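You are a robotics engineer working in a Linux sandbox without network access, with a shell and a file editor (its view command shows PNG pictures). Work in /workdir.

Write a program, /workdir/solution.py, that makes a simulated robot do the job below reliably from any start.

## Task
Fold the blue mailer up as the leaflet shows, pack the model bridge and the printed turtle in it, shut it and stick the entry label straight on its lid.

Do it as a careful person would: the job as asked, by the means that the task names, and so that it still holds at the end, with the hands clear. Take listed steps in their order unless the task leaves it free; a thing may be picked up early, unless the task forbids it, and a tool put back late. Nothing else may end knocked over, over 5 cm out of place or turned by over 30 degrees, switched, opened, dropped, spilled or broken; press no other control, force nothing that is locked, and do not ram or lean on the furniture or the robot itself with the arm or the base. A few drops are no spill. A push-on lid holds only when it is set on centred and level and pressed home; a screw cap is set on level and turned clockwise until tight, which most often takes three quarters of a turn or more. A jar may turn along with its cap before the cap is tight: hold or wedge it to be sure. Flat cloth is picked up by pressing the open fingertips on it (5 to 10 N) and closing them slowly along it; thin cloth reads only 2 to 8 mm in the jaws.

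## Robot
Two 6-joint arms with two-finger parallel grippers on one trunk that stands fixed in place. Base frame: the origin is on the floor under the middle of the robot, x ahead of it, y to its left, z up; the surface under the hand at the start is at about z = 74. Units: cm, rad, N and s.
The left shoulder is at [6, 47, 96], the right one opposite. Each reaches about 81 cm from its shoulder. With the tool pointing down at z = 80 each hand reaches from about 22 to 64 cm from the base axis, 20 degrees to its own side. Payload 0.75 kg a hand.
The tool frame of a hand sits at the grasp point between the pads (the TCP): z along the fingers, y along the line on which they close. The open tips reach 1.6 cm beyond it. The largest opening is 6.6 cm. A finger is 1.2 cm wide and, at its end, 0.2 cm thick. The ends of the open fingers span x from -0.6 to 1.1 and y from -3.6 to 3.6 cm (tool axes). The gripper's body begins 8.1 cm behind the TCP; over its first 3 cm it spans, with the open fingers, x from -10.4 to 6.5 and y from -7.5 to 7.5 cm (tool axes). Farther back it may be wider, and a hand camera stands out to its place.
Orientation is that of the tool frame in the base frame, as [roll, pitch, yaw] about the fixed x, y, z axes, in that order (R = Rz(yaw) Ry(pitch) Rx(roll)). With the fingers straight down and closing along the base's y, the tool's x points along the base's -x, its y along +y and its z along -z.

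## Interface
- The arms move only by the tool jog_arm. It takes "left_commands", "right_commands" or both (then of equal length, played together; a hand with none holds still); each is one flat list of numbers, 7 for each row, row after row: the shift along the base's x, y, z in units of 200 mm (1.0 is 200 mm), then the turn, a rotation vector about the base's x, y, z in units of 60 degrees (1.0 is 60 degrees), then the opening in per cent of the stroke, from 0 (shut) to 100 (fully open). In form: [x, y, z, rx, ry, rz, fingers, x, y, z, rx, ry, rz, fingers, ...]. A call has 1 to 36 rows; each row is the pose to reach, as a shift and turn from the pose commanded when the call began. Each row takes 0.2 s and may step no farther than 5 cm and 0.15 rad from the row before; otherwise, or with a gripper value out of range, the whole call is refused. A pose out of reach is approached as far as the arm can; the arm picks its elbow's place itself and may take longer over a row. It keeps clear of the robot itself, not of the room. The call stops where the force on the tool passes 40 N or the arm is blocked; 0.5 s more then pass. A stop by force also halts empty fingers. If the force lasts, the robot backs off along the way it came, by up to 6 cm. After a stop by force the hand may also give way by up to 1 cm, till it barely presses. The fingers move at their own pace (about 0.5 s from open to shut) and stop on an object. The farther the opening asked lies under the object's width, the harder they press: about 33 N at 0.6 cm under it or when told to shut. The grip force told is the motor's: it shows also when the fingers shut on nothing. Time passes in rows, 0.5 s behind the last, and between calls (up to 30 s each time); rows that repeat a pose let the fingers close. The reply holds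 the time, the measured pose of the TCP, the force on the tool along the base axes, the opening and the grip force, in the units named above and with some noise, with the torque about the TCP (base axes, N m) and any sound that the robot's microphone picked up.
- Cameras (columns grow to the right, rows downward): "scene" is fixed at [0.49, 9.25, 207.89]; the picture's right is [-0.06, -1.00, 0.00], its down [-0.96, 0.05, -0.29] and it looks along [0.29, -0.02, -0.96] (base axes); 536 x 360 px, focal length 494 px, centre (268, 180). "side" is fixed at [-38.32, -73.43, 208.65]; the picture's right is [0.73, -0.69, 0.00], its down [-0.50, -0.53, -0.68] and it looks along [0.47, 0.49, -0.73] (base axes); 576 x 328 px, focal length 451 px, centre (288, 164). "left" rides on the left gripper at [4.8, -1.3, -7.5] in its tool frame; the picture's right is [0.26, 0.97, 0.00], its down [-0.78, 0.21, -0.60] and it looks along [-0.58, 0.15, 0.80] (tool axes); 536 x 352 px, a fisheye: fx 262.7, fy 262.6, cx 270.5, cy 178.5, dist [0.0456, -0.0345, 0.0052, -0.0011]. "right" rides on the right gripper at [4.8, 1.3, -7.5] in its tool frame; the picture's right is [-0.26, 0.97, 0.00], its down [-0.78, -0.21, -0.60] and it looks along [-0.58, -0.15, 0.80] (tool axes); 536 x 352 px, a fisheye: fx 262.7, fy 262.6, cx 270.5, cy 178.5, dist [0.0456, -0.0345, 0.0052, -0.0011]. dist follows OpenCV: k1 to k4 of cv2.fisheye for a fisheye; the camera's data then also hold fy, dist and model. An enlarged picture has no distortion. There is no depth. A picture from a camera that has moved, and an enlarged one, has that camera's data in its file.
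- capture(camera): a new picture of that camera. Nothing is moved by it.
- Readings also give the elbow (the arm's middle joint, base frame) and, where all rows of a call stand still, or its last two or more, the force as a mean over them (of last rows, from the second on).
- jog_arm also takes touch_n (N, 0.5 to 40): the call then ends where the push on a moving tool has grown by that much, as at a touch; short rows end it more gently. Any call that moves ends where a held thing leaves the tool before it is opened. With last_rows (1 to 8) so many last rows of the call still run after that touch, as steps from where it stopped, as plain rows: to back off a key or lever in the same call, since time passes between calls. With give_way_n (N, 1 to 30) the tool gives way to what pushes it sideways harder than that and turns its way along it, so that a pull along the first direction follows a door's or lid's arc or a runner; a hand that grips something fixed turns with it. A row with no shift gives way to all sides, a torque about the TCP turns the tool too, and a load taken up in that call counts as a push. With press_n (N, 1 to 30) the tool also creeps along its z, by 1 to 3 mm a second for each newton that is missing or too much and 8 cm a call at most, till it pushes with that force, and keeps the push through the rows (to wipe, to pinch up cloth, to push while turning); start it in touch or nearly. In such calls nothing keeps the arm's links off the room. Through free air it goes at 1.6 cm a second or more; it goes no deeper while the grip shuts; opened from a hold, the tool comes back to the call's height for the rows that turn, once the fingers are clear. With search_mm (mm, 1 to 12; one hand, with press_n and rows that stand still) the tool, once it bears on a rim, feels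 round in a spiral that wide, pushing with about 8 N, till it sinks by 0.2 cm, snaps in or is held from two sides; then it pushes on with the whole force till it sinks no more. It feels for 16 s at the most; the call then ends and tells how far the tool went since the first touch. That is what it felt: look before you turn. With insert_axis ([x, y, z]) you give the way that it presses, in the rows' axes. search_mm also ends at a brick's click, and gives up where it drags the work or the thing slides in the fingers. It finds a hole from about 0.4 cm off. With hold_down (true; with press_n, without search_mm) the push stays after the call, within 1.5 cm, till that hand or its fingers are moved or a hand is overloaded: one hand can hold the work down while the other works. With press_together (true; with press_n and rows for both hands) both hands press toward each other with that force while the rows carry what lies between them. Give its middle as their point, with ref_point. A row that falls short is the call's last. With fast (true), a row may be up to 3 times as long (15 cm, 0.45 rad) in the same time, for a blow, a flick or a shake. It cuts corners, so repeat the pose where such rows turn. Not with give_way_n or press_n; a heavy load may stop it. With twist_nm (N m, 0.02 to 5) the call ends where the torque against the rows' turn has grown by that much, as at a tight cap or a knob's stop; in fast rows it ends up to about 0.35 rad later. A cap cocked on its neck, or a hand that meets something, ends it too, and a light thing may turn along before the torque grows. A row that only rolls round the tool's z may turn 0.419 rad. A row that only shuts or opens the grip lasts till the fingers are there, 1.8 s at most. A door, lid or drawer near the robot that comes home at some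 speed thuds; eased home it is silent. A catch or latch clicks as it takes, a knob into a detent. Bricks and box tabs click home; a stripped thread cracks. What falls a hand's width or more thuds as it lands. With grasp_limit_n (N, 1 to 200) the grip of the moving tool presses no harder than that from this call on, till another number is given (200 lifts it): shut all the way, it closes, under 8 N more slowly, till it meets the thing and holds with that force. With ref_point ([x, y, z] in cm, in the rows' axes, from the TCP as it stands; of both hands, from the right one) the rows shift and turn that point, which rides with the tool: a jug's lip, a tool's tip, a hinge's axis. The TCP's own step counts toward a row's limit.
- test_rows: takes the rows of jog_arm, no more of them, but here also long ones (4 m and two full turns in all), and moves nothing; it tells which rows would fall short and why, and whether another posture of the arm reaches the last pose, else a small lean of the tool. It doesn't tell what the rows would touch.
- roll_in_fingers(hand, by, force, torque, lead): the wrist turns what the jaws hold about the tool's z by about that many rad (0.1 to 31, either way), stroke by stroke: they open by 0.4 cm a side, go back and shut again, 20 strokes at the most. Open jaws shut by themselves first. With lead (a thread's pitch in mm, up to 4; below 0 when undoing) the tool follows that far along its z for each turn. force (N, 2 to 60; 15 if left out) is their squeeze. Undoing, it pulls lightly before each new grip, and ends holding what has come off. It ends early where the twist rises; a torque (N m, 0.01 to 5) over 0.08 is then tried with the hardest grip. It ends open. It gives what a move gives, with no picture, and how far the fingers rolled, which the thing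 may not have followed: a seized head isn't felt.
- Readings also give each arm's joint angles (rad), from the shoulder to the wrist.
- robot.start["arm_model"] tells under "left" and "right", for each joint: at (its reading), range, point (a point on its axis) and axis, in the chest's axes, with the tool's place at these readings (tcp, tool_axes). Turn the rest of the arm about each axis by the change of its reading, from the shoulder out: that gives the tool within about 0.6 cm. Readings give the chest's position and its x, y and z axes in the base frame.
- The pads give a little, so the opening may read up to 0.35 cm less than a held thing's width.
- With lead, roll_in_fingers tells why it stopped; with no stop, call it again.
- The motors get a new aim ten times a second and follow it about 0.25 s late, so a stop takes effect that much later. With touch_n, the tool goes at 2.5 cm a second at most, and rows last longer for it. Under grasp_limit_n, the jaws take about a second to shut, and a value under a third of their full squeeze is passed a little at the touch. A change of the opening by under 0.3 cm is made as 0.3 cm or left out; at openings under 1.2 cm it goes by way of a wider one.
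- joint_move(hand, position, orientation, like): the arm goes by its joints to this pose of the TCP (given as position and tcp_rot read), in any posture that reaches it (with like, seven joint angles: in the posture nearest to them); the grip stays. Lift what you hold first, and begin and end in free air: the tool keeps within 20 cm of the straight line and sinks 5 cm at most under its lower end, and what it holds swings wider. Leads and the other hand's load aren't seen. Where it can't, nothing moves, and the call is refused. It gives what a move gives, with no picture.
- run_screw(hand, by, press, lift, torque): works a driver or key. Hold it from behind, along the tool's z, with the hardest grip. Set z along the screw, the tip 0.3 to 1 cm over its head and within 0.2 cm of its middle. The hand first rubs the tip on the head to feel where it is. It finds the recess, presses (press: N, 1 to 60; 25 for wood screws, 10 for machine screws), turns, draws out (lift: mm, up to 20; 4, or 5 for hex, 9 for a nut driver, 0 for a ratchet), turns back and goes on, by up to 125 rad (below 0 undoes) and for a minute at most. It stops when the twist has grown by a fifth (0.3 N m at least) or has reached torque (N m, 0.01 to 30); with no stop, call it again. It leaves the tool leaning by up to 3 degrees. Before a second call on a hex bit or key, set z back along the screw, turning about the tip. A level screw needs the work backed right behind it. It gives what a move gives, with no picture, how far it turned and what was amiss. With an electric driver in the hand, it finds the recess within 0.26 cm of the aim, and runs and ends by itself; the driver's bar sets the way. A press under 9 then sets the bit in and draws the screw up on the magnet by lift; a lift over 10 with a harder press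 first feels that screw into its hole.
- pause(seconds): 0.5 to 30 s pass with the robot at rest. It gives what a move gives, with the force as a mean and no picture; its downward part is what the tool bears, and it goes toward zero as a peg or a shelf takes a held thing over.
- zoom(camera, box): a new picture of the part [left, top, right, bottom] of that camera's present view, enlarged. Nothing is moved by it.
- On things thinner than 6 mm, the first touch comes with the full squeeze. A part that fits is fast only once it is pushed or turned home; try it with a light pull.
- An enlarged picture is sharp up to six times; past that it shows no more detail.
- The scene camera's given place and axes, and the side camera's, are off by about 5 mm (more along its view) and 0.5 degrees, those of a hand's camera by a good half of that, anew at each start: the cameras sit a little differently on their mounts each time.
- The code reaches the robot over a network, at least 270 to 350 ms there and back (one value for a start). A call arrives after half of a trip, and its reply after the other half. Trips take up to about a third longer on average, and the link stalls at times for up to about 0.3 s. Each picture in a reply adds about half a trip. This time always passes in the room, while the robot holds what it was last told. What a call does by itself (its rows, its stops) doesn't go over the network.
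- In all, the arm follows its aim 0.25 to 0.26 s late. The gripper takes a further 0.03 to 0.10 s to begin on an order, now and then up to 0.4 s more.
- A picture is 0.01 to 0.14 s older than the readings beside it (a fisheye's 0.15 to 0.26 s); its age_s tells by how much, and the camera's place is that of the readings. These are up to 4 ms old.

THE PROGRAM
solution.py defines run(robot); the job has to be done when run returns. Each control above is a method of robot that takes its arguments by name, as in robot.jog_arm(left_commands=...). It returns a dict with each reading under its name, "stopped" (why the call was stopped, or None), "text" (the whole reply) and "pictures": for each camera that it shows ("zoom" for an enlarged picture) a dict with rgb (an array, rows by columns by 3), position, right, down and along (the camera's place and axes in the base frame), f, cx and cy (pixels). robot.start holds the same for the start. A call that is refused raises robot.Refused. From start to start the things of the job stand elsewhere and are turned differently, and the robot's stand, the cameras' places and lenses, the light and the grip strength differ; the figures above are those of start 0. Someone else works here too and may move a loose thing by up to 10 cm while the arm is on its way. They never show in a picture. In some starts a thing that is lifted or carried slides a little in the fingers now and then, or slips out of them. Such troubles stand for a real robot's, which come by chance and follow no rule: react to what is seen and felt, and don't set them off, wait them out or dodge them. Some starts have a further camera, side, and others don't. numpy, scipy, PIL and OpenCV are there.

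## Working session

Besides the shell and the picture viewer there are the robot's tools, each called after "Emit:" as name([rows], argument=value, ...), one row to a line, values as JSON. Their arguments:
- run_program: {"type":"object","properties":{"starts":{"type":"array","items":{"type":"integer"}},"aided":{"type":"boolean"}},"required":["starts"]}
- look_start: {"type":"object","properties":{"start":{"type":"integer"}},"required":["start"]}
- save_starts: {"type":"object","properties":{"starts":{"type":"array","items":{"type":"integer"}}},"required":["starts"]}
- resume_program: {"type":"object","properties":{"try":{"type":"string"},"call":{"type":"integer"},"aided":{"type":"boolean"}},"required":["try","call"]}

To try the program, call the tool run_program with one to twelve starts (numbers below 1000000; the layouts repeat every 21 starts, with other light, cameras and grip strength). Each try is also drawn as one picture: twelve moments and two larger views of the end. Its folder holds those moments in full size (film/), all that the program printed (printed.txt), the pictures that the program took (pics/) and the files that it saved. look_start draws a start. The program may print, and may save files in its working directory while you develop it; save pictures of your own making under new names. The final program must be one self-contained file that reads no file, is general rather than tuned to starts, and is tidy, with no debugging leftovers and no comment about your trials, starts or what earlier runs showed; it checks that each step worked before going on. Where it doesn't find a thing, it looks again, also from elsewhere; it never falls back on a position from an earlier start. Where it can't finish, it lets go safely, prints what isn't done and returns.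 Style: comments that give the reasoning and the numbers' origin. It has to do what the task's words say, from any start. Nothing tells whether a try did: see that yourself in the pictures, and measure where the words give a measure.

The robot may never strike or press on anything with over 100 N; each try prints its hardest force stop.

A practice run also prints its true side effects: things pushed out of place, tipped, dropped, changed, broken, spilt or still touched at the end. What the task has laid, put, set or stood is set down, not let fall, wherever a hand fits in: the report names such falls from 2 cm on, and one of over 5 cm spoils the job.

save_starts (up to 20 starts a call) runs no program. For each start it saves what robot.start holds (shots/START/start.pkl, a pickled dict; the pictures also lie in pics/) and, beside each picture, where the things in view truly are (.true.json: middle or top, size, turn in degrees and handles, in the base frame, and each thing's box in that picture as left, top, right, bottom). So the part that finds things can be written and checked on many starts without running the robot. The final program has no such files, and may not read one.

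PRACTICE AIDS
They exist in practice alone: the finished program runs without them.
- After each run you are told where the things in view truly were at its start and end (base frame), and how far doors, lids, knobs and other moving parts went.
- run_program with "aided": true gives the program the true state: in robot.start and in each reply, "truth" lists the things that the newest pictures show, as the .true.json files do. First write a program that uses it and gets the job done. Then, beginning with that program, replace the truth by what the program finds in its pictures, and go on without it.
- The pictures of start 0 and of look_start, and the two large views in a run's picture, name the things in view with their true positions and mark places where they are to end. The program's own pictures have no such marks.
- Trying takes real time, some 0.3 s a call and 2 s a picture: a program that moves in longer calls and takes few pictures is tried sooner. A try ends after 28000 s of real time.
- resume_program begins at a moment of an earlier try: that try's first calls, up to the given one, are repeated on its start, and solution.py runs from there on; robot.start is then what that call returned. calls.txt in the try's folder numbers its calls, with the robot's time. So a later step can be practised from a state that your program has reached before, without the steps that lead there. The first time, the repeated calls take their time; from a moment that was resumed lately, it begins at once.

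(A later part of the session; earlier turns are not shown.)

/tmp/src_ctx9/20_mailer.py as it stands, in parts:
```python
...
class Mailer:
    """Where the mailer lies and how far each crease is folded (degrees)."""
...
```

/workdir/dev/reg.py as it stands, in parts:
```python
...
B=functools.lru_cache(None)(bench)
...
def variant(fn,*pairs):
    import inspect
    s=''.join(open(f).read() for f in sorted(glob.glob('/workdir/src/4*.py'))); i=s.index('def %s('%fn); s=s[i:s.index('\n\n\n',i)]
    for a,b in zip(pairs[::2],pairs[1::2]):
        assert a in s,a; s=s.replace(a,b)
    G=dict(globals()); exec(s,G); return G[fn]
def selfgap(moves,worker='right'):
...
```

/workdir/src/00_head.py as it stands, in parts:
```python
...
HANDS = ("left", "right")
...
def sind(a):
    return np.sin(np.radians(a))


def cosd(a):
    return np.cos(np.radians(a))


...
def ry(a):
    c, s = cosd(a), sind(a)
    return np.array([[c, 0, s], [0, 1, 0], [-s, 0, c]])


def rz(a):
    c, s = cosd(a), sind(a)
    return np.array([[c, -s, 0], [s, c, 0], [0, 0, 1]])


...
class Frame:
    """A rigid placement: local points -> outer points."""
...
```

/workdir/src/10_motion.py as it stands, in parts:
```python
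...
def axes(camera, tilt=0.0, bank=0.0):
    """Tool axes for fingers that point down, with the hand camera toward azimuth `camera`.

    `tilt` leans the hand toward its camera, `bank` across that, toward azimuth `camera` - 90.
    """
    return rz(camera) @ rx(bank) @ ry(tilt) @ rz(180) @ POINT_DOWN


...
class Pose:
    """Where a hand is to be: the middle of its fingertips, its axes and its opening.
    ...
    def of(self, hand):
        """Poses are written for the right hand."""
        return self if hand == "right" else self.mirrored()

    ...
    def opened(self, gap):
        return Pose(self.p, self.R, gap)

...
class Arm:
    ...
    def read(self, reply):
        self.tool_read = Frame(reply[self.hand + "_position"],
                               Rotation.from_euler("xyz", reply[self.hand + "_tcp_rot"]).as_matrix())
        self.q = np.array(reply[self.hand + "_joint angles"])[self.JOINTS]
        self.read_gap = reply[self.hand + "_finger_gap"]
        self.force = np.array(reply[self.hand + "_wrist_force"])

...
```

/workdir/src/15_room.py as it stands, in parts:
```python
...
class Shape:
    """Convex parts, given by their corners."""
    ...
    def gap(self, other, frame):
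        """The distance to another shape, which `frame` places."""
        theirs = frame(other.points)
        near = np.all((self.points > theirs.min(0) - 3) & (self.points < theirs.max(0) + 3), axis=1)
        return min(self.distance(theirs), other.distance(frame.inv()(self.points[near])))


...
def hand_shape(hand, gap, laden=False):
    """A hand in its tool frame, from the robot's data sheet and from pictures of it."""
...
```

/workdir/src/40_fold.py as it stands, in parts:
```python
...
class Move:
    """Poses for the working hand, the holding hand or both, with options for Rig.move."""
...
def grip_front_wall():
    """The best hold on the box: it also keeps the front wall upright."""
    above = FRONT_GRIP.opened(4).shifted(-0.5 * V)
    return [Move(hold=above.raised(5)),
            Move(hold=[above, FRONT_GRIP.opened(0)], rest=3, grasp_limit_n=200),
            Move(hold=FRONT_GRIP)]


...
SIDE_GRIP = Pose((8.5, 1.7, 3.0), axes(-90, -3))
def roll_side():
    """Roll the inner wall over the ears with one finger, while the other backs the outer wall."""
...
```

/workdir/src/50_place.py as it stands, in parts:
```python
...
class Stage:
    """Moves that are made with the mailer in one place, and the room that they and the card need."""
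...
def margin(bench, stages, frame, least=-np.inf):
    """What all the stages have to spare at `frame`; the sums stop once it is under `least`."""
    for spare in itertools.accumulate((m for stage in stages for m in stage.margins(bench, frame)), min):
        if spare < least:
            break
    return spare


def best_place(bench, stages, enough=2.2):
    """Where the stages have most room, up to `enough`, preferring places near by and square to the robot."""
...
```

Emit:
run_program(starts=[2,5,1,7,9,13], aided=true)

```text
start 2: the program ran to its end; ended at 699 s after 310 calls; force stops 0; side effects: none; picture: runs/077_start2/film.png
truly, at the start (base frame, cm): blue mailer middle [39.9, -11.1, 74.1], turned -96.0 degrees; model bridge middle [57.7, 14.9, 74.9], turned -53.0 degrees; blue mailer inside top [40.3, -11.1, 74.3], turned -96.0 degrees; printed turtle middle [26.2, 13.3, 74.8], turned -51.0 degrees; entry label middle [46.4, -38.0, 81.5], turned -69.0 degrees; blue mailer right outer wall middle [38.6, -22.7, 74.1], turned to -0.0 degrees (shut 90.0, open 0.0); blue mailer right front ear middle [31.5, -20.7, 74.1], turned to -0.0 degrees (shut 90.0, open 0.0); blue mailer right wall top middle [38.3, -25.9, 74.1], turned to -0.0 degrees (shut 90.0, open 0.0); blue mailer right inner wall middle [37.9, -29.0, 74.1], turned to -0.0 degrees (shut 90.0, open 0.0); blue mailer left front ear middle [33.8, 0.2, 74.1], turned to -0.0 degrees (shut 90.0, open 0.0); blue mailer right back ear middle [46.1, -22.3, 74.1], turned to 0.0 degrees (shut 90.0, open 0.0); blue mailer front wall middle [32.5, -10.3, 74.1], turned to 0.0 degrees (shut 90.0, open 0.0); blue mailer back wall middle [47.4, -11.9, 74.1], turned to -0.0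 degrees (shut 90.0, open 0.0); blue mailer left wall top middle [41.6, 3.7, 74.1], turned to -0.0 degrees (shut 90.0, open 0.0); blue mailer left inner wall middle [41.9, 6.8, 74.1], turned to -0.0 degrees (shut 90.0, open 0.0); blue mailer left outer wall middle [41.2, 0.5, 74.1], turned to -0.0 degrees (shut 90.0, open 0.0)
truly, at the end (base frame, cm): blue mailer middle [40.6, 2.1, 74.1], turned -91.0 degrees; model bridge middle [38.3, 51.8, 74.9], turned -180.0 degrees; blue mailer inside top [41.0, 2.1, 74.3], turned -91.0 degrees; printed turtle middle [46.8, 46.0, 74.8], turned 1.0 degrees; entry label middle [46.4, -38.0, 81.5], turned -69.0 degrees; blue mailer right wall top middle [40.4, -6.4, 79.9], turned to 76.1 degrees (shut 90.0, open 0.0); blue mailer right inner wall middle [40.4, -6.0, 77.2], turned to 103.0 degrees (shut 90.0, open 0.0); blue mailer right outer wall middle [40.4, -6.7, 77.0], turned to 89.7 degrees (shut 90.0, open 0.0); blue mailer front wall middle [36.0, 2.2, 77.0], turned to 90.8 degrees (shut 90.0, open 0.0); blue mailer right back ear middle [43.6, -6.4, 77.1], turned to 89.3 degrees (shut 90.0, open 0.0); blue mailer right front ear middle [37.8, -6.3, 76.8], turned to 89.4 degrees (shut 90.0, open 0.0); blue mailer right lid wing middle [50.1, -7.8, 81.7], turned to 1.1 degrees (shut 90.0, open 0.0); blue mailer back wall middle [45.7, 2.0, 77.0], turned to 80.5 degrees (shut 90.0, open 0.0); blue mailer lid middle [50.3, 1.9, 81.6], turned to -56.1 degrees (shut 90.0, open 0.0); blue mailer left front ear middle [35.7, 12.7, 76.9], turned to -14.0 degrees (shut 90.0, open 0.0); blue mailer left outer wall middle [40.8, 13.8, 74.2], turned to 0.2 degrees (shut 90.0, open 0.0)
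truly, parts that move: blue mailer right outer wall turns from 90 (shut) to 0 (open) degrees: -0 at the start, -0 to 90.1 on the way, 89.7 at the end; blue mailer right front ear turns from 90 (shut) to 0 (open) degrees: -0 at the start, -30.4 to 154.5 on the way, 89.4 at the end; blue mailer right wall top turns from 90 (shut) to 0 (open) degrees: -0 at the start, -0.1 to 78.9 on the way, 76.1 at the end; blue mailer right inner wall turns from 90 (shut) to 0 (open) degrees: -0 at the start, -0 to 107.2 on the way, 103 at the end; blue mailer left front ear turns from 90 (shut) to 0 (open) degrees: -0 at the start, -30.4 to -0 on the way, -14 at the end; blue mailer right back ear turns from 90 (shut) to 0 (open) degrees: 0 at the start, -76.3 to 151.2 on the way, 89.3 at the end; blue mailer front wall turns from 90 (shut) to 0 (open) degrees: 0 at the start, 0 to 149.2 on the way, 90.8 at the end; blue mailer back wall turns from 90 (shut) to 0 (open) degrees: -0 at the start, -0 to 160.8 on the way, 80.5 at the end

start 5: the program ran to its end; ended at 271 s after 105 calls; force stops 0; side effects: none; picture: runs/077_start5/film.png
truly, at the start (base frame, cm): blue mailer middle [38.4, 15.2, 74.1], turned 102.0 degrees; model bridge middle [47.6, 39.3, 74.9], turned 4.0 degrees; blue mailer inside top [38.0, 15.1, 74.3], turned 102.0 degrees; printed turtle middle [21.9, 32.7, 74.8], turned -99.0 degrees; entry label middle [43.3, -12.6, 81.5], turned -79.0 degrees; blue mailer left lid wing middle [25.8, 2.6, 74.1], turned to 0.0 degrees (shut 90.0, open 0.0); blue mailer left back ear middle [33.3, 3.4, 74.1], turned to 0.0 degrees (shut 90.0, open 0.0); blue mailer right inner wall middle [34.7, 32.8, 74.1], turned to -0.0 degrees (shut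 90.0, open 0.0); blue mailer right wall top middle [35.3, 29.7, 74.1], turned to -0.0 degrees (shut 90.0, open 0.0); blue mailer left wall top middle [41.4, 0.6, 74.1], turned to -0.0 degrees (shut 90.0, open 0.0); blue mailer left outer wall middle [40.7, 3.7, 74.1], turned to -0.0 degrees (shut 90.0, open 0.0); blue mailer left inner wall middle [42.0, -2.4, 74.1], turned to -0.0 degrees (shut 90.0, open 0.0); blue mailer lid middle [23.8, 12.1, 74.1], turned to -0.0 degrees (shut 90.0, open 0.0); blue mailer right outer wall middle [36.0, 26.6, 74.1], turned to -0.0 degrees (shut 90.0, open 0.0); blue mailer back wall middle [31.0, 13.6, 74.1], turned to -0.0 degrees (shut 90.0, open 0.0); blue mailer tuck flap middle [17.0, 10.7, 74.1], turned to -0.0 degrees (shut 90.0, open 0.0)
truly, at the end (base frame, cm): blue mailer middle [38.4, 15.2, 74.1], turned 102.0 degrees; model bridge middle [47.6, 39.3, 74.9], turned 4.0 degrees; blue mailer inside top [38.0, 15.1, 74.3], turned 102.0 degrees; printed turtle middle [21.9, 32.7, 74.8], turned -99.0 degrees; entry label middle [43.3, -12.6, 81.5], turned -79.0 degrees; blue mailer right inner wall middle [34.7, 32.8, 74.1], turned to -0.0 degrees (shut 90.0, open 0.0); blue mailer right wall top middle [35.3, 29.7, 74.1], turned to -0.0 degrees (shut 90.0, open 0.0); blue mailer right outer wall middle [36.0, 26.6, 74.1], turned to -0.0 degrees (shut 90.0, open 0.0); blue mailer right back ear middle [29.0, 23.9, 74.1], turned to 0.0 degrees (shut 90.0, open 0.0); blue mailer right front ear middle [43.4, 26.9, 74.1], turned to -0.0 degrees (shut 90.0, open 0.0); blue mailer right lid wing middle [21.9, 21.7, 74.1], turned to 0.0 degrees (shut 90.0, open 0.0); blue mailer back wall middle [31.0, 13.6, 74.1], turned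 to -0.0 degrees (shut 90.0, open 0.0); blue mailer lid middle [23.8, 12.1, 74.1], turned to -0.0 degrees (shut 90.0, open 0.0); blue mailer front wall middle [45.7, 16.7, 74.1], turned to 0.0 degrees (shut 90.0, open 0.0)
truly, parts that move: blue mailer left lid wing turns from 90 (shut) to 0 (open) degrees: 0 at the start, 0 to 0 on the way, 0 at the end; blue mailer left back ear turns from 90 (shut) to 0 (open) degrees: 0 at the start, 0 to 0 on the way, 0 at the end; blue mailer right inner wall turns from 90 (shut) to 0 (open) degrees: -0 at the start, -0 to -0 on the way, -0 at the end; blue mailer right wall top turns from 90 (shut) to 0 (open) degrees: -0 at the start, -0 to -0 on the way, -0 at the end; blue mailer left wall top turns from 90 (shut) to 0 (open) degrees: -0 at the start, -0 to -0 on the way, -0 at the end; blue mailer left outer wall turns from 90 (shut) to 0 (open) degrees: -0 at the start, -0 to -0 on the way, -0 at the end; blue mailer left inner wall turns from 90 (shut) to 0 (open) degrees: -0 at the start, -0 to -0 on the way, -0 at the end; blue mailer lid turns from 90 (shut) to 0 (open) degrees: -0 at the start, -0 to -0 on the way, -0 at the end

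start 1: the program ran to its end; ended at 892 s after 428 calls; force stops 1, the hardest at 48 N; side effects: none; picture: runs/077_start1/film.png
truly, at the start (base frame, cm): blue mailer middle [43.6, 2.9, 74.1], turned 15.0 degrees; model bridge middle [54.3, 33.3, 74.9], turned -18.0 degrees; blue mailer inside top [43.5, 3.3, 74.3], turned 15.0 degrees; printed turtle middle [37.1, 40.2, 74.8], turned -168.0 degrees; entry label middle [49.6, -11.8, 81.5], turned -110.0 degrees; blue mailer left front ear middle [35.3, -6.8, 74.1], turned to -0.0 degrees (shut 90.0, open 0.0); blue mailer left outer wall middle [32.3, 0.0, 74.1], turned to -0.0 degrees (shut 90.0, open 0.0); blue mailer left wall top middle [29.2, -0.8, 74.1], turned to -0.0 degrees (shut 90.0, open 0.0); blue mailer tuck flap middle [38.1, 24.1, 74.1], turned to -0.0 degrees (shut 90.0, open 0.0); blue mailer left inner wall middle [26.2, -1.6, 74.1], turned to -0.0 degrees (shut 90.0, open 0.0); blue mailer front wall middle [45.5, -4.3, 74.1], turned to 0.0 degrees (shut 90.0, open 0.0); blue mailer left back ear middle [31.6, 7.4, 74.1], turned to 0.0 degrees (shut 90.0, open 0.0); blue mailer lid middle [39.9, 17.3, 74.1], turned to -0.0 degrees (shut 90.0, open 0.0); blue mailer left lid wing middle [30.5, 14.8, 74.1], turned to 0.0 degrees (shut 90.0, open 0.0); blue mailer back wall middle [41.7, 10.2, 74.1], turned to -0.0 degrees (shut 90.0, open 0.0); blue mailer right lid wing middle [49.3, 19.7, 74.1], turned to 0.0 degrees (shut 90.0, open 0.0)
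truly, at the end (base frame, cm): blue mailer middle [42.6, 7.0, 74.1], turned -133.0 degrees; model bridge middle [35.9, 46.1, 74.9], turned 1.0 degrees; blue mailer inside top [42.9, 6.7, 74.3], turned -133.0 degrees; printed turtle middle [45.4, 46.0, 74.8], turned 179.0 degrees; entry label middle [49.6, -11.8, 81.3], turned -110.0 degrees; blue mailer right inner wall middle [36.1, -0.1, 80.2], turned to 63.8 degrees (shut 90.0, open 0.0); blue mailer right wall top middle [34.3, -2.0, 79.0], turned to 45.1 degrees (shut 90.0, open 0.0); blue mailer right front ear middle [34.4, 2.7, 77.1], turned to 83.2 degrees (shut 90.0, open 0.0); blue mailer right back ear middle [39.2, -1.2, 77.1], turned to 94.8 degrees (shut 90.0, open 0.0); blue mailer front wall middle [38.8, 10.5, 76.9], turned to 80.0 degrees (shut 90.0, open 0.0); blue mailer right outer wall middle [35.4, -0.8, 76.4], turned to 52.0 degrees (shut 90.0, open 0.0); blue mailer right lid wing middle [43.1, -6.7, 81.6], turned to 1.1 degrees (shut 90.0, open 0.0); blue mailer back wall middle [46.3, 3.5, 77.0], turned to 81.1 degrees (shut 90.0, open 0.0); blue mailer lid middle [49.7, 0.5, 81.6], turned to -57.3 degrees (shut 90.0, open 0.0); blue mailer left front ear middle [45.9, 18.2, 76.8], turned to -0.9 degrees (shut 90.0, open 0.0); blue mailer left outer wall middle [50.5, 15.6, 74.2], turned to 0.6 degrees (shut 90.0, open 0.0)
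truly, parts that move: blue mailer left front ear turns from 90 (shut) to 0 (open) degrees: -0 at the start, -13.1 to 0.1 on the way, -0.9 at the end; blue mailer left outer wall turns from 90 (shut) to 0 (open) degrees: -0 at the start, -0 to 6.2 on the way, 0.6 at the end; blue mailer left wall top turns from 90 (shut) to 0 (open) degrees: -0 at the start, -0.1 to 0.7 on the way, 0.7 at the end; blue mailer tuck flap turns from 90 (shut) to 0 (open) degrees: -0 at the start, -0 to 0.2 on the way, 0.2 at the end; blue mailer left inner wall turns from 90 (shut) to 0 (open) degrees: -0 at the start, -0 to 0.1 on the way, 0 at the end; blue mailer front wall turns from 90 (shut) to 0 (open) degrees: 0 at the start, -0.1 to 142.7 on the way, 80 at the end; blue mailer left back ear turns from 90 (shut) to 0 (open) degrees: 0 at the start, -78.8 to 0.1 on the way, -39.9 at the end; blue mailer lid turns from 90 (shut) to 0 (open) degrees: -0 at the start, -100.7 to 11.1 on the way, -57.3 at the end

start 7: the program ran to its end; ended at 756 s after 327 calls; force stops 0; side effects: none; picture: runs/077_start7/film.png
truly, at the start (base frame, cm): blue mailer middle [26.9, 1.6, 74.1], turned -100.0 degrees; model bridge middle [47.2, 17.5, 74.9], turned -147.0 degrees; blue mailer inside top [27.3, 1.6, 74.3], turned -100.0 degrees; printed turtle middle [47.4, 34.8, 74.8], turned 142.0 degrees; entry label middle [31.0, -26.4, 81.5], turned -70.0 degrees; blue mailer right back ear middle [32.2, -10.0, 74.1], turned to 0.0 degrees (shut 90.0, open 0.0); label feeder middle [35.5, -24.7, 77.7], turned -70.0 degrees; blue mailer right lid wing middle [39.7, -10.6, 74.1], turned to 0.0 degrees (shut 90.0, open 0.0); blue mailer right outer wall middle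 [24.8, -9.9, 74.1], turned to -0.0 degrees (shut 90.0, open 0.0); blue mailer back wall middle [34.3, 0.3, 74.1], turned to -0.0 degrees (shut 90.0, open 0.0); blue mailer right wall top middle [24.2, -13.0, 74.1], turned to -0.0 degrees (shut 90.0, open 0.0); blue mailer lid middle [41.5, -1.0, 74.1], turned to -0.0 degrees (shut 90.0, open 0.0); blue mailer right inner wall middle [23.7, -16.1, 74.1], turned to -0.0 degrees (shut 90.0, open 0.0); blue mailer tuck flap middle [48.3, -2.2, 74.1], turned to -0.0 degrees (shut 90.0, open 0.0); blue mailer right front ear middle [17.8, -7.4, 74.1], turned to -0.0 degrees (shut 90.0, open 0.0); blue mailer left inner wall middle [30.0, 19.3, 74.1], turned to -0.0 degrees (shut 90.0, open 0.0)
truly, at the end (base frame, cm): blue mailer middle [42.5, 5.4, 74.1], turned -129.0 degrees; model bridge middle [45.6, 46.3, 74.9], turned 1.0 degrees; blue mailer inside top [42.8, 5.1, 74.3], turned -129.0 degrees; printed turtle middle [38.2, 52.2, 74.8], turned 1.0 degrees; entry label middle [31.0, -26.4, 81.5], turned -70.0 degrees; blue mailer right wall top middle [37.1, -1.3, 79.9], turned to 77.0 degrees (shut 90.0, open 0.0); blue mailer right inner wall middle [37.3, -1.0, 77.2], turned to 102.1 degrees (shut 90.0, open 0.0); blue mailer right outer wall middle [36.9, -1.5, 77.0], turned to 89.6 degrees (shut 90.0, open 0.0); blue mailer front wall middle [38.9, 8.3, 77.0], turned to 90.8 degrees (shut 90.0, open 0.0); blue mailer right back ear middle [39.6, -3.2, 77.2], turned to 89.3 degrees (shut 90.0, open 0.0); blue mailer right front ear middle [35.1, 0.4, 76.8], turned to 89.4 degrees (shut 90.0, open 0.0); blue mailer right lid wing middle [43.8, -8.1, 82.2], turned to 18.0 degrees (shut 90.0, open 0.0); blue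 mailer back wall middle [46.5, 2.1, 77.0], turned to 80.0 degrees (shut 90.0, open 0.0); blue mailer lid middle [50.0, -0.8, 81.6], turned to -56.1 degrees (shut 90.0, open 0.0); blue mailer left front ear middle [45.1, 16.7, 76.9], turned to -12.5 degrees (shut 90.0, open 0.0); blue mailer left outer wall middle [49.8, 14.5, 74.2], turned to 0.4 degrees (shut 90.0, open 0.0)
truly, parts that move: blue mailer right back ear turns from 90 (shut) to 0 (open) degrees: 0 at the start, -75.8 to 154.1 on the way, 89.3 at the end; blue mailer right lid wing turns from 90 (shut) to 0 (open) degrees: 0 at the start, 0 to 44.6 on the way, 18 at the end; blue mailer right outer wall turns from 90 (shut) to 0 (open) degrees: -0 at the start, -0 to 90.4 on the way, 89.6 at the end; blue mailer back wall turns from 90 (shut) to 0 (open) degrees: -0 at the start, -0.1 to 160.1 on the way, 80 at the end; blue mailer right wall top turns from 90 (shut) to 0 (open) degrees: -0 at the start, -0.1 to 78.3 on the way, 77 at the end; blue mailer lid turns from 90 (shut) to 0 (open) degrees: -0 at the start, -98.4 to 9.7 on the way, -56.1 at the end; blue mailer right inner wall turns from 90 (shut) to 0 (open) degrees: -0 at the start, -0 to 110.5 on the way, 102.1 at the end; blue mailer tuck flap turns from 90 (shut) to 0 (open) degrees: -0 at the start, -0 to 0.1 on the way, 0 at the end

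start 9: the program ran to its end; ended at 657 s after 312 calls; force stops 0; side effects: none; picture: runs/077_start9/film.png
truly, at the start (base frame, cm): blue mailer middle [30.5, -18.1, 74.1], turned -100.0 degrees; model bridge middle [42.2, 13.6, 74.9], turned -140.0 degrees; blue mailer inside top [30.9, -18.1, 74.3], turned -100.0 degrees; printed turtle middle [24.5, 15.7, 74.8], turned -97.0 degrees; entry label middle [45.0, -37.3, 81.5], turned -105.0 degrees; blue mailer left inner wall middle [33.5, -0.3, 74.1], turned to -0.0 degrees (shut 90.0, open 0.0); blue mailer left wall top middle [33.0, -3.4, 74.1], turned to -0.0 degrees (shut 90.0, open 0.0); blue mailer left outer wall middle [32.5, -6.5, 74.1], turned to -0.0 degrees (shut 90.0, open 0.0); blue mailer left back ear middle [39.5, -8.9, 74.1], turned to 0.0 degrees (shut 90.0, open 0.0); blue mailer left front ear middle [25.0, -6.5, 74.1], turned to -0.0 degrees (shut 90.0, open 0.0); blue mailer left lid wing middle [46.7, -10.9, 74.1], turned to 0.0 degrees (shut 90.0, open 0.0); blue mailer right back ear middle [36.0, -29.6, 74.1], turned to 0.0 degrees (shut 90.0, open 0.0); blue mailer back wall middle [37.9, -19.3, 74.1], turned to -0.0 degrees (shut 90.0, open 0.0); blue mailer right outer wall middle [28.5, -29.6, 74.1], turned to -0.0 degrees (shut 90.0, open 0.0); blue mailer right wall top middle [28.0, -32.7, 74.1], turned to -0.0 degrees (shut 90.0, open 0.0); blue mailer front wall middle [23.1, -16.8, 74.1], turned to 0.0 degrees (shut 90.0, open 0.0)
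truly, at the end (base frame, cm): blue mailer middle [39.6, 1.8, 74.1], turned -92.0 degrees; model bridge middle [32.3, 52.6, 74.9], turned 1.0 degrees; blue mailer inside top [40.0, 1.8, 74.3], turned -92.0 degrees; printed turtle middle [39.9, 46.8, 74.8], turned -180.0 degrees; entry label middle [45.0, -37.3, 81.5], turned -105.0 degrees; blue mailer right wall top middle [39.3, -6.7, 80.0], turned to 73.6 degrees (shut 90.0, open 0.0); blue mailer right inner wall middle [39.4, -6.3, 77.3], turned to 105.4 degrees (shut 90.0, open 0.0); blue mailer right outer wall middle [39.3, -7.0, 77.0], turned to 89.7 degrees (shut 90.0, open 0.0); blue mailer right back ear middle [42.4, -6.8, 77.1], turned to 89.4 degrees (shut 90.0, open 0.0); blue mailer front wall middle [35.0, 2.0, 77.0], turned to 91.2 degrees (shut 90.0, open 0.0); blue mailer right front ear middle [36.8, -6.6, 76.8], turned to 89.4 degrees (shut 90.0, open 0.0); blue mailer right lid wing middle [48.7, -8.2, 81.9], turned to 1.2 degrees (shut 90.0, open 0.0); blue mailer back wall middle [44.7, 1.7, 77.0], turned to 81.7 degrees (shut 90.0, open 0.0); blue mailer lid middle [49.1, 1.6, 81.9], turned to -53.9 degrees (shut 90.0, open 0.0); blue mailer left front ear middle [34.9, 12.4, 76.9], turned to -12.9 degrees (shut 90.0, open 0.0); blue mailer tuck flap middle [55.2, 1.4, 85.2], turned to 0.9 degrees (shut 90.0, open 0.0)
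truly, parts that move: blue mailer left inner wall turns from 90 (shut) to 0 (open) degrees: -0 at the start, -0 to 0.1 on the way, 0.1 at the end; blue mailer left wall top turns from 90 (shut) to 0 (open) degrees: -0 at the start, -0.1 to 0.1 on the way, -0 at the end; blue mailer left outer wall turns from 90 (shut) to 0 (open) degrees: -0 at the start, -0 to 5.7 on the way, 0.8 at the end; blue mailer left back ear turns from 90 (shut) to 0 (open) degrees: 0 at the start, -78.6 to 0.1 on the way, -43.8 at the end; blue mailer left front ear turns from 90 (shut) to 0 (open) degrees: -0 at the start, -28.6 to 0.1 on the way, -12.9 at the end; blue mailer left lid wing turns from 90 (shut) to 0 (open) degrees: 0 at the start, 0 to 52.7 on the way, 21.8 at the end; blue mailer right back ear turns from 90 (shut) to 0 (open) degrees: 0 at the start, -77.7 to 151.3 on the way, 89.4 at the end; blue mailer back wall turns from 90 (shut) to 0 (open) degrees: -0 at the start, -0.1 to 161 on the way, 81.7 at the end

start 13: the program ran to its end; ended at 624 s after 272 calls; force stops 0; side effects: none; picture: runs/077_start13/film.png
truly, at the start (base frame, cm): blue mailer middle [29.8, -9.0, 74.1], turned -75.0 degrees; model bridge middle [44.5, 15.3, 74.9], turned 132.0 degrees; blue mailer inside top [30.2, -8.9, 74.3], turned -75.0 degrees; printed turtle middle [46.8, 26.4, 74.8], turned -13.0 degrees; entry label middle [47.8, -35.9, 81.5], turned -108.0 degrees; blue mailer right wall top middle [33.7, -23.4, 74.1], turned to -0.0 degrees (shut 90.0, open 0.0); blue mailer right outer wall middle [32.8, -20.3, 74.1], turned to -0.0 degrees (shut 90.0, open 0.0); blue mailer right inner wall middle [34.4, -26.4, 74.1], turned to -0.0 degrees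 (shut 90.0, open 0.0); blue mailer left inner wall middle [25.2, 8.3, 74.1], turned to -0.0 degrees (shut 90.0, open 0.0); blue mailer left wall top middle [26.0, 5.4, 74.1], turned to -0.0 degrees (shut 90.0, open 0.0); blue mailer right back ear middle [39.6, -17.3, 74.1], turned to 0.0 degrees (shut 90.0, open 0.0); blue mailer left outer wall middle [26.8, 2.3, 74.1], turned to -0.0 degrees (shut 90.0, open 0.0); blue mailer left back ear middle [34.2, 3.0, 74.1], turned to 0.0 degrees (shut 90.0, open 0.0); blue mailer right front ear middle [25.4, -21.1, 74.1], turned to -0.0 degrees (shut 90.0, open 0.0); blue mailer left front ear middle [20.0, -0.8, 74.1], turned to -0.0 degrees (shut 90.0, open 0.0); blue mailer right lid wing middle [46.7, -14.7, 74.1], turned to 0.0 degrees (shut 90.0, open 0.0)
truly, at the end (base frame, cm): blue mailer middle [41.3, 2.6, 74.1], turned -97.0 degrees; model bridge middle [46.2, 46.0, 74.9], turned -179.0 degrees; blue mailer inside top [41.7, 2.6, 74.3], turned -97.0 degrees; printed turtle middle [39.0, 52.0, 74.8], turned 2.0 degrees; entry label middle [47.8, -35.9, 81.5], turned -108.0 degrees; blue mailer right wall top middle [40.3, -5.8, 79.9], turned to 76.0 degrees (shut 90.0, open 0.0); blue mailer right inner wall middle [40.3, -5.4, 77.2], turned to 103.0 degrees (shut 90.0, open 0.0); blue mailer right outer wall middle [40.3, -6.1, 77.0], turned to 89.7 degrees (shut 90.0, open 0.0); blue mailer front wall middle [36.7, 3.2, 77.0], turned to 91.0 degrees (shut 90.0, open 0.0); blue mailer right back ear middle [43.4, -6.2, 77.1], turned to 89.4 degrees (shut 90.0, open 0.0); blue mailer right front ear middle [37.7, -5.5, 76.8], turned to 89.4 degrees (shut 90.0, open 0.0); blue mailer right lid wing middle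 [49.7, -8.2, 81.7], turned to 1.1 degrees (shut 90.0, open 0.0); blue mailer back wall middle [46.4, 2.0, 77.0], turned to 80.7 degrees (shut 90.0, open 0.0); blue mailer lid middle [50.9, 1.5, 81.7], turned to -55.4 degrees (shut 90.0, open 0.0); blue mailer left front ear middle [37.5, 13.6, 76.9], turned to -13.0 degrees (shut 90.0, open 0.0); blue mailer left outer wall middle [42.7, 14.3, 74.2], turned to 0.2 degrees (shut 90.0, open 0.0)
truly, parts that move: blue mailer right wall top turns from 90 (shut) to 0 (open) degrees: -0 at the start, -0.1 to 78.1 on the way, 76 at the end; blue mailer right outer wall turns from 90 (shut) to 0 (open) degrees: -0 at the start, -0 to 90.4 on the way, 89.7 at the end; blue mailer right inner wall turns from 90 (shut) to 0 (open) degrees: -0 at the start, -0 to 111.8 on the way, 103 at the end; blue mailer left inner wall turns from 90 (shut) to 0 (open) degrees: -0 at the start, -0 to 0.1 on the way, 0 at the end; blue mailer left wall top turns from 90 (shut) to 0 (open) degrees: -0 at the start, -0.1 to 0.1 on the way, 0.1 at the end; blue mailer right back ear turns from 90 (shut) to 0 (open) degrees: 0 at the start, -76 to 160.6 on the way, 89.4 at the end; blue mailer left outer wall turns from 90 (shut) to 0 (open) degrees: -0 at the start, -0 to 4.5 on the way, 0.2 at the end; blue mailer left back ear turns from 90 (shut) to 0 (open) degrees: 0 at the start, -77.3 to 0 on the way, -43.4 at the end
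```

```bash
cd /workdir; for s in 5 1 7; do echo "--- $s"; awk '/does not lock|FAIL/{print substr($0,1,130); exit} {print substr($0,1,130)} /rwt=/{n++; if(n>1) exit}' runs/077_start$s/log.txt | head -42; done; for s in 2 9 13; do echo "--- $s"; grep -E '\*|!!|P |drag|lw=[0-9/]*$' runs/077_start$s/log.txt | cut -c1-130| head -9; done
```

```text
--- 5
== 0: call 42, 80 s sim, 64 real
  !! 45 left hand out of reach, approached as far as the arm can: row 21 (row 21: the arm would meet the robot's body; short by 0.
  P 45 Once more: a hand was stopped on its way.
  !! 50 left hand out of reach, approached as far as the arm can: row 21 (row 21: the arm would meet the robot's body; short by 1.
  P 50 Once more: a hand was stopped on its way.
  !! 55 left hand out of reach, approached as far as the arm can: row 21 (row 21: the arm would meet the robot's body; short by 1.
  P 55 Once more: a hand was stopped on its way.
  !! 60 left hand out of reach, approached as far as the arm can: row 21 (row 21: the arm would meet the robot's body; short by 1.
  P 60 Once more: a hand was stopped on its way.
  P 62 Once more: the lid's wing does not come off the table.
  !! 66 left hand out of reach, approached as far as the arm can: row 21 (row 21: the arm would meet the robot's body; short by 1.
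  P 66 Once more: a hand was stopped on its way.
  !! 71 left hand out of reach, approached as far as the arm can: row 21 (row 21: the arm would meet the robot's body; short by 1.
  P 71 Once more: a hand was stopped on its way.
  !! 76 left hand out of reach, approached as far as the arm can: row 21 (row 21: the arm would meet the robot's body; short by 1.
  P 76 Once more: a hand was stopped on its way.
  !! 81 left hand out of reach, approached as far as the arm can: row 21 (row 21: the arm would meet the robot's body; short by 1.
  P 81 Once more: a hand was stopped on its way.
  P 83 Once more: the lid's wing does not come off the table.
  !! 87 left hand out of reach, approached as far as the arm can: row 21 (row 21: the arm would meet the robot's body; short by 1.
  P 87 Once more: a hand was stopped on its way.
  !! 92 left hand out of reach, approached as far as the arm can: row 21 (row 21: the arm would meet the robot's body; short by 0.
  P 92 Once more: a hand was stopped on its way.
  !! 97 left hand out of reach, approached as far as the arm can: row 21 (row 21: the arm would meet the robot's body; short by 0.
  P 97 Once more: a hand was stopped on its way.
  !! 102 left hand out of reach, approached as far as the arm can: row 21 (row 21: the arm would meet the robot's body; short by 0
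  P 102 Once more: a hand was stopped on its way.
  P 104 Once more: the lid's wing does not come off the table.
FAIL 1 fold the back wall up 105 Trouble('the back wall does not stay up') back_wall:1863
--- 1
== 0: call 40, 77 s sim, 62 real
  carried 51 turtle (46.0 46.0 180)
  carried 66 bridge (36.0 46.0 180)
  !! 83 right hand out of reach, approached as far as the arm can: row 23 (row 23: the arm would meet the robot's body; short by 0
  !! 108 stopped in row 13 (left hand): FORCE at 48 N 
  drag 134 (33.0 16.5 -120) got (34.3 15.6 -108)
  drag 154 (33.0 16.5 -120) got (33.3 16.2 -118)
  L 168 (33.5 16.2 -118) a0.97 e(0.3 -0.0 0) llw=43/40
  drag 188 (32.0 6.0 -90) got (32.9 7.8 -97)
  drag 208 (32.0 6.0 -90) got (32.3 6.2 -91)
  L 230 (33.4 6.2 -91) a0.99 e(0.2 -0.0 0) fw=28/16 bw=92/92 lid=-54/-53 lbe=-47/-45 llw=31/30 rbe=-45/-44
== 1: call 230, 422 s sim, 469 real
  drag 250 (47.0 13.5 -120) got (45.1 13.7 -115)
  L 263 (45.2 13.8 -115) a0.99 e(0.1 -0.1 1) fw=83/85 lfe=1/-1 rfe=1/-1
== 2: call 263, 488 s sim, 543 real
  slide 278 (33.0 -3.0 -90) got (32.9 -3.0 -91)
  L 289 (34.3 -1.8 -85) a0.89 e(0.2 0.3 -2) rbe=51/56
  slide 296 (37.0 -9.0 -90) got (35.5 -9.9 -96)
  slide 303 (37.0 -9.0 -90) got (36.8 -9.0 -90)
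  L 314 (36.8 -9.1 -90) a0.99 e(0.3 -0.0 -0) rbe=92/93
  slide 320 (36.0 7.5 -90) got (35.9 7.6 -90)
  L 330 (36.0 7.9 -89) a0.99 e(0.0 -0.0 0) rfe=89/89
  L 342 (35.6 7.6 -89) a0.99 e(0.1 -0.1 1) riw=21/17
  L 352 (35.7 7.5 -89) a0.99 e(0.2 -0.1 1) row=44
  slide 358 (42.0 7.5 -130) got (42.2 7.2 -130)
  L 375 (42.4 6.6 -130) a0.99 e(0.3 0.0 1) bw=82/81 row=92/90 rwt=93/75* riw=69/104*
  l 381 (42.5 6.8 -130) a0.99 e(0.1 0.0 1) rwt=97/75* riw=69/104*
--- 7
== 0: call 44, 83 s sim, 66 real
  carried 55 bridge (46.0 46.0 180)
  drag 69 (30.0 4.5 -90) got (30.1 4.2 -91)
  L 83 (30.3 4.0 -92) a0.98 e(0.0 0.1 -1) rlw=18/18
  drag 94 (31.0 10.5 -95) got (31.2 9.9 -94)
  L 116 (31.9 9.3 -97) a0.94 e(0.0 0.1 -0) fw=12/16 bw=91/91 lid=-50/-51 lbe=-45/-42 rbe=-44/-43 rlw=19/18
== 1: call 116, 257 s sim, 282 real
  drag 136 (47.0 3.0 -90) got (45.4 3.5 -91)
  L 149 (45.9 3.2 -93) a0.98 e(0.2 0.1 1) fw=87/88 lfe=-6/-13 rfe=-12/-12
== 2: call 149, 322 s sim, 361 real
  slide 163 (35.0 10.5 -90) got (34.8 10.6 -90)
  L 174 (35.7 11.7 -84) a0.97 e(0.0 0.2 -1) rbe=54/56
  L 187 (35.4 11.5 -85) a0.98 e(0.2 0.1 0) rbe=91/90
  L 197 (35.4 11.5 -86) a0.98 e(0.0 0.2 1) rfe=92/87
  slide 203 (34.0 13.5 -90) got (33.1 12.6 -95)
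  L 215 (33.1 12.7 -96) a0.98 e(-0.1 0.1 -0) riw=19/13
  slide 221 (34.0 15.0 -95) got (33.9 15.0 -95)
  L 231 (33.9 15.0 -95) a0.98 e(-0.0 0.2 0) row=43
  carried 245 turtle (38.0 52.0 0)
  slide 258 (42.0 6.0 -130) got (42.3 6.4 -130)
  L 275 (42.4 6.0 -129) a0.98 e(-0.1 0.1 0) bw=80/79 row=90/90 rwt=80/74 riw=88/105*
  l 281 (42.5 6.0 -129) a0.98 e(-0.2 0.2 0) riw=87/105*
  l 285 (42.7 5.9 -129) a0.98 e(-0.2 0.2 1) riw=87/105*
  l 289 (42.7 5.9 -129) a0.97 e(-0.1 0.1 0) riw=87/105*
  L 301 (42.6 5.4 -129) a0.97 e(-0.1 0.0 -0) bw=80/80 row=90/90 rwt=56/77* riw=88/102*
--- 2
  drag 68 (34.0 -7.5 -80) got (35.0 -7.8 -84)
  L 82 (35.2 -7.8 -84) a0.97 e(-0.1 0.0 0) llw=11/16
  L 96 (35.5 -7.3 -86) a0.97 e(-0.0 0.0 0) llw=30/35
  drag 127 (37.0 0.0 -80) got (36.7 -1.0 -81)
  drag 161 (42.0 -1.5 -90) got (41.1 -1.4 -88)
  L 199 (40.7 4.4 -86) a0.96 e(-0.1 -0.0 -1) rfe=-66/-14* rbe=55/56
  L 210 (40.6 4.2 -86) a0.97 e(0.0 -0.2 1) rfe=-71/-14* rbe=90/88
  l 215 (40.6 4.1 -85) a0.97 e(0.2 -0.1 1) rfe=-71/-14*
  L 232 (40.0 3.7 -90) a0.96 e(-0.2 0.2 -2) riw=32/14*
--- 9
  drag 82 (25.0 -10.5 -90) got (26.3 -11.4 -93)
  L 96 (26.4 -11.6 -93) a0.97 e(0.1 0.1 -0) llw=32/27
  drag 116 (30.0 -9.0 -80) got (29.4 -8.8 -84)
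  drag 133 (30.0 -9.0 -80) got (29.6 -9.1 -80)
  drag 173 (42.0 -1.5 -90) got (40.7 -2.2 -88)
  l 235 (39.9 1.7 -91) a0.94 e(-0.2 0.2 -1) lid=-37/-52* llw=35/22*
  L 262 (39.9 1.7 -90) a0.91 e(-0.0 0.2 -0) bw=77/81 row=90/90 rwt=80/74 riw=89/105*
  l 267 (40.0 1.8 -91) a0.93 e(-0.1 0.3 -1) riw=83/105*
  l 271 (40.1 1.6 -90) a0.92 e(0.1 0.5 -0) riw=69/107*
--- 13
  L 56 (29.8 -9.3 -75) a0.97 e(0.1 0.2 0) llw=15/17
  drag 88 (34.0 -9.0 -80) got (33.0 -9.1 -79)
  drag 121 (42.0 -1.5 -90) got (40.2 -2.8 -85)
  !! 211 stopped in row 21 (right hand): the held thing left the tool; the commanded pose is now the measured one
  L 222 (41.1 2.8 -96) a0.99 e(0.1 0.0 0) bw=81/80 row=90/90 rwt=87/75 riw=75/104*
  l 227 (41.1 3.0 -96) a0.99 e(-0.1 0.0 -0) riw=74/104*
  l 231 (41.0 2.7 -96) a0.97 e(0.0 0.0 0) riw=68/104*
  l 235 (40.9 2.8 -96) a0.99 e(-0.0 -0.1 0) rwt=87/75* riw=72/104*
  L 247 (41.1 2.5 -96) a0.99 e(0.1 0.0 1) bw=80/81 row=90/90 rwt=82/76 riw=76/103*
```

```bash
cd /workdir && t(){ awk -v a=$2 -v b=$3 '$2>=a && $2<=b' runs/$1/trace.txt | sed 's/  */ /g; s/\[ /[/g' | cut -c1-170; echo; }; t 077_start13 108 118; t 077_start13 213 219; t 070_start12 213 216; t 077_start7 159 172; t 077_start7 182 184
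```

```text
 L 110 (33.6 -8.8 -76) a0.98 e(-0.0 0.1 1) fw=13/15 bw=92/91 lid=-52/-52 lbe=-47/-44 llw=18/18 rbe=-46/-43
 m 112 travel l [-17.9 -2.5 2.5] e[-0.1 0. 0.1] F[1 1 3] g0.9 | r [17.9 2.5 2.5] e[0. -0.3 -0. ] F[1 -1 2] g1.0
 l 115 (33.6 -8.8 -76) a0.99 e(-0.0 -0.0 1)
 m 116 drag l [-18. -2.4 0.5] e[-0.1 -0. 0. ] F[-4 -1 18] g0.9 | r [17.9 2.6 0.5] e[0.1 -0.2 -0.3] F[0 -2 12] g1.0
 m 117 drag l [-23.2 11.7 0.5] e[-0. -0.2 -0.1] F[-3 -9 13] g0.9 | r [12.9 8.1 0.5] e[0.2 -0.1 -0.3] F[3 -10 9] g1.0
 m 118 drag l [-23.2 11.5 3.4] e[0. 0. 0.] F[0 -1 -4] g0.9 | r [13.2 8. 3.2] e[-0.1 0.2 0.4] F[-1 4 -4] g1.0

 m 213 perform r [8.5 1.7 3. ] e[0.1 -0.3 -0.7] F[-11 7 -9] g0.9
 m 214 perform l [-2.5 -4.3 8.4] e[-0.2 -0.1 -0.3] F[-1 0 -5] g4.0
 m 216 perform l [10.1 -1.9 7.2] e[-0.3 0. -0.4] F[-7 -5 3] g0.0
 m 217 perform l [10.1 -1.9 6. ] e[0.2 0.1 0.2] F[-1 0 29] g0.0
 m 218 perform l [2.1 -4.9 10. ] e[0.1 -0.1 -0. ] F[6 3 -5] g0.0
 m 219 perform r [8.5 -0.3 9. ] e[0. -0. -0.3] F[-10 7 -3] g4.0

 m 213 perform l [-2.2 -4.4 8.4] e[-0.2 -0.1 -0.4] F[0 0 -4] g4.0
 m 214 perform l [8.4 -3.2 7.1] e[-0.2 -0.1 -0.3] F[-10 -3 1] g0.0
 !! 215 heard: click
 m 215 perform l [8.4 -3.2 6.1] e[0.1 -0. 0. ] F[-2 0 30] g0.0
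 m 216 perform l [0.4 -6.2 11.1] e[0.1 0. -0.3] F[9 3 -4] g0.0

 m 159 travel l [-2.5 -5. 3.4] e[0. 0.1 0.1] F[0 -4 21] g0.2 | r [36. -11.5 16. ] e[0.2 -0.3 -0.1] F[0 0 -3] g4.0
 m 160 slide l [-8.8 -16.9 3.4] e[-0. 0.2 0. ] F[2 3 -3] g0.2
 m 161 perform l [-8.8 -16.9 3.4] e[-0.1 0. 0.1] F[5 4 8] g0.2
 l 163 (34.8 10.6 -90) a0.98 e(-0.1 0.2 -0)
 slide 163 (35.0 10.5 -90) got (34.8 10.6 -90)
 m 165 travel l [-2.4 -4.8 3.4] e[-0.1 0. 0.1] F[4 3 8] g0.2 | r [15.1 10. 1.5] e[-0.1 0.1 0.1] F[3 -5 3] g0.0
 l 168 (34.9 10.5 -90) a0.97 e(0.0 0.3 -0)
 m 170 perform l [-2.5 -4.9 3.4] e[-0.9 0.8 -0. ] F[-4 4 12] g0.3 | r [6. 2.7 1.3] e[1.4 2.2 0.4] F[19 -7 9] g0.0
 m 171 perform l [-2.5 -4.9 3.4] e[-0.7 0.5 -0. ] F[-2 2 10] g0.3 | r [14.1 3.1 4.3] e[-0. 0.1 -0. ] F[-5 4 -4] g0.0

 m 183 perform l [-1.9 -5.3 3.4] e[-0.6 0.6 -0. ] F[1 2 9] g0.2 | r [6. 2.7 1.3] e[0.4 0.6 0.2] F[9 -5 2] g0.0
 m 184 perform l [-1.9 -5.3 3.4] e[-0.6 0.6 -0. ] F[0 2 10] g0.2 | r [14.1 3.1 4.3] e[0.2 -0.4 0. ] F[-6 6 -4] g0.0
```

```bash
cd /workdir && cat > /tmp/t.py <<'EOF'
import sys; A=sys.argv[1:]; sys.argv=sys.argv[:1]; __name__='x'
exec(open('/workdir/dev/reg.py').read())
for R in A:
    f=variant('lock_side','rz(-45) @ ry(58) @ axes(90)',R); ms=grip_front_wall()+roll_side()+f(); M=eval(R)
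    n=M[:,1]*-np.sign(M[2,1])*cosd(15)+M[:,2]*sind(15)
    print(R,selfgap([Move(SIDE_GRIP)]+f()[:3]),'slope u %.0f v %.0f'%(np.degrees(np.arctan(n[0]/-n[2])),np.degrees(np.arctan(n[1]/n[2]))),end=' ')
    for h in HANDS:
        st=Stage(h,ms,WL); print(h,np.array([min(2.2,margin(B(k),[st],best_place(B(k),[st]))) for k in(5,7,1,3,12)]),end=' ')
    print(flush=True)
EOF
export OMP_NUM_THREADS=1; python3 /tmp/t.py 'rz(-45)@ry(58)@axes(90)' 'rz(-45)@ry(72)@axes(90)' 'rz(-30)@ry(72)@axes(90)' 'rz(-45)@ry(72)@axes(-90)' 'rz(-45)@ry(60)@axes(104)' > /tmp/r1.txt & python3 /tmp/t.py 'rz(-45)@ry(60)@axes(76)' 'ry(10)@rz(-45)@ry(62)@axes(90)' 'rz(-20)@ry(72)@axes(-90)' 'rz(-45)@ry(70)@axes(0)' 'rz(-25)@ry(70)@axes(0)' > /tmp/r2.txt; wait; cat /tmp/r1.txt /tmp/r2.txt
```

```text
rz(-45)@ry(58)@axes(90) hh-0.8@1.1 tab4.2@2.1 slope u 12 v 12 left [0.5 1.4 1.1 1.6 1.9] right [-0.   1.8  1.7  1.2  1.9] 
rz(-45)@ry(72)@axes(90) hh0.7@1.1 tab1.6@2.1 slope u 2 v 2 left [-0.9  1.   0.5  1.1  1.3] right [0.5 1.4 0.5 0.3 1.9] 
rz(-30)@ry(72)@axes(90) hh0.4@1.1 tab1.6@2.1 slope u 3 v 2 left [0.5 1.5 1.2 1.4 1.8] right [0.9 1.6 1.2 1.2 1.8] 
rz(-45)@ry(72)@axes(-90) hh0.7@1.1 tab1.6@2.1 slope u 2 v 2 left [0.4 1.7 0.8 2.  2.2] right [1.6 2.1 2.1 2.1 2.2] 
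rz(-45)@ry(60)@axes(104) hh-0.4@1.1 tab3.6@2.1 slope u 20 v 0 left [0.3 1.5 1.2 1.8 1.8] right [0.2 0.9 0.8 0.9 2. ] 
rz(-45)@ry(60)@axes(76) hh-0.3@1.1 tab3.7@2.1 slope u 0 v 20 left [0.5 1.6 1.  1.8 1.9] right [1.  2.1 1.6 1.5 2. ] 
ry(10)@rz(-45)@ry(62)@axes(90) hh0.5@1.1 tab1.9@2.1 slope u -1 v 9 left [-0.4  1.9  0.6  1.9  1.7] right [0.3 1.5 0.9 0.5 1.7] 
rz(-20)@ry(72)@axes(-90) hh0.5@1.1 tab1.6@2.1 slope u 3 v 1 left [1.1 1.9 2.1 2.2 2.2] right [2.1 2.1 2.2 2.2 2.2] 
rz(-45)@ry(70)@axes(0) hh0.1@1.1 tab3.3@2.1 slope u 80 v -84 left [0.4 1.5 0.8 1.9 1.9] right [0.9 2.2 2.  1.5 1.9] 
rz(-25)@ry(70)@axes(0) hh-0.0@1.1 tab3.3@2.1 slope u 65 v -85 left [0.8 2.2 1.6 2.2 2.2] right [1.6 2.1 2.1 2.1 2.2] 
```

```bash
cd /workdir && cat > /tmp/t.py <<'EOF'
import sys; A=sys.argv[1:]; sys.argv=sys.argv[:1]; __name__='x'
exec(open('/workdir/dev/reg.py').read())
for R in A:
    f=variant('lock_side','(-10.1, -1.9, 6.0), rz(-45) @ ry(58) @ axes(90)',R,'(8, -3, 4)','(6, -1, 4.5)'); ms=grip_front_wall()+roll_side()+f(); P=eval('Pose(%s)'%R).of('left')
    sl=Mailer(Frame(),{**BOX,'back wall':85}).slabs; hs=hand_shape('left',0)
    print(R,selfgap([Move(SIDE_GRIP.opened(1))]+f()[:3]),[(n,round(g,1)) for n in sl for g in [Shape([sl[n]]).gap(hs,P.tool)] if g<1 and 'right' not in n],end=' ')
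    for h in HANDS:
        st=Stage(h,ms,WL); print(h,np.array([min(2.2,margin(B(k),[st],best_place(B(k),[st]))) for k in(5,7,1,3,12)]),end=' ')
    print(flush=True)
EOF
export OMP_NUM_THREADS=1; python3 /tmp/t.py '(-9.6,-2.3,6.7),rz(6)@axes(0,77)' '(-9.4,-2.6,6.6),rz(8)@axes(0,75)' '(-9.4,-2.4,6.2),rz(6)@ry(75)@axes(90)' > /tmp/r1.txt & python3 /tmp/t.py '(-9.4,-1.9,6.1),ry(8)@rz(-45)@ry(64)@axes(-90)' '(-9.4,-1.9,6.1),rz(-45)@ry(66)@axes(-100)' > /tmp/r2.txt; wait; cat /tmp/r1.txt /tmp/r2.txt | sed 's/np.float64//g'
```

```text
(-9.6,-2.3,6.7),rz(6)@axes(0,77) hh-0.9@1.1 tab2.8@2.1 [('front wall', (0.3)), ('lid', (0.6))] left [1.3 1.6 2.2 2.2 2.2] right [2.1 1.8 2.2 2.2 2.2] 
(-9.4,-2.6,6.6),rz(8)@axes(0,75) hh-1.1@1.1 tab3.1@2.1 [('front wall', (0.2)), ('lid', (0.8))] left [1.3 1.7 2.2 2.2 2.2] right [2.1 1.8 2.2 2.2 2.2] 
(-9.4,-2.4,6.2),rz(6)@ry(75)@axes(90) hh-0.5@2.0 tab1.2@2.1 [('floor', (0.8)), ('front wall', (-0.1)), ('back wall', (0.5)), ('lid', (0.5))] left [1.2 1.6 1.9 2.1 2.2] right [1.9 1.8 2.2 2.  2.2] 
(-9.4,-1.9,6.1),ry(8)@rz(-45)@ry(64)@axes(-90) hh0.7@1.1 tab1.9@2.1 [('front wall', (-0.3))] left [0.7 1.7 1.1 2.  2.2] right [1.6 2.1 2.1 2.1 2.2] 
(-9.4,-1.9,6.1),rz(-45)@ry(66)@axes(-100) hh0.4@1.1 tab2.5@2.1 [('front wall', (-0.0))] left [0.3 2.  1.1 2.2 2.2] right [1.6 2.1 2.1 2.1 2.2] 
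```

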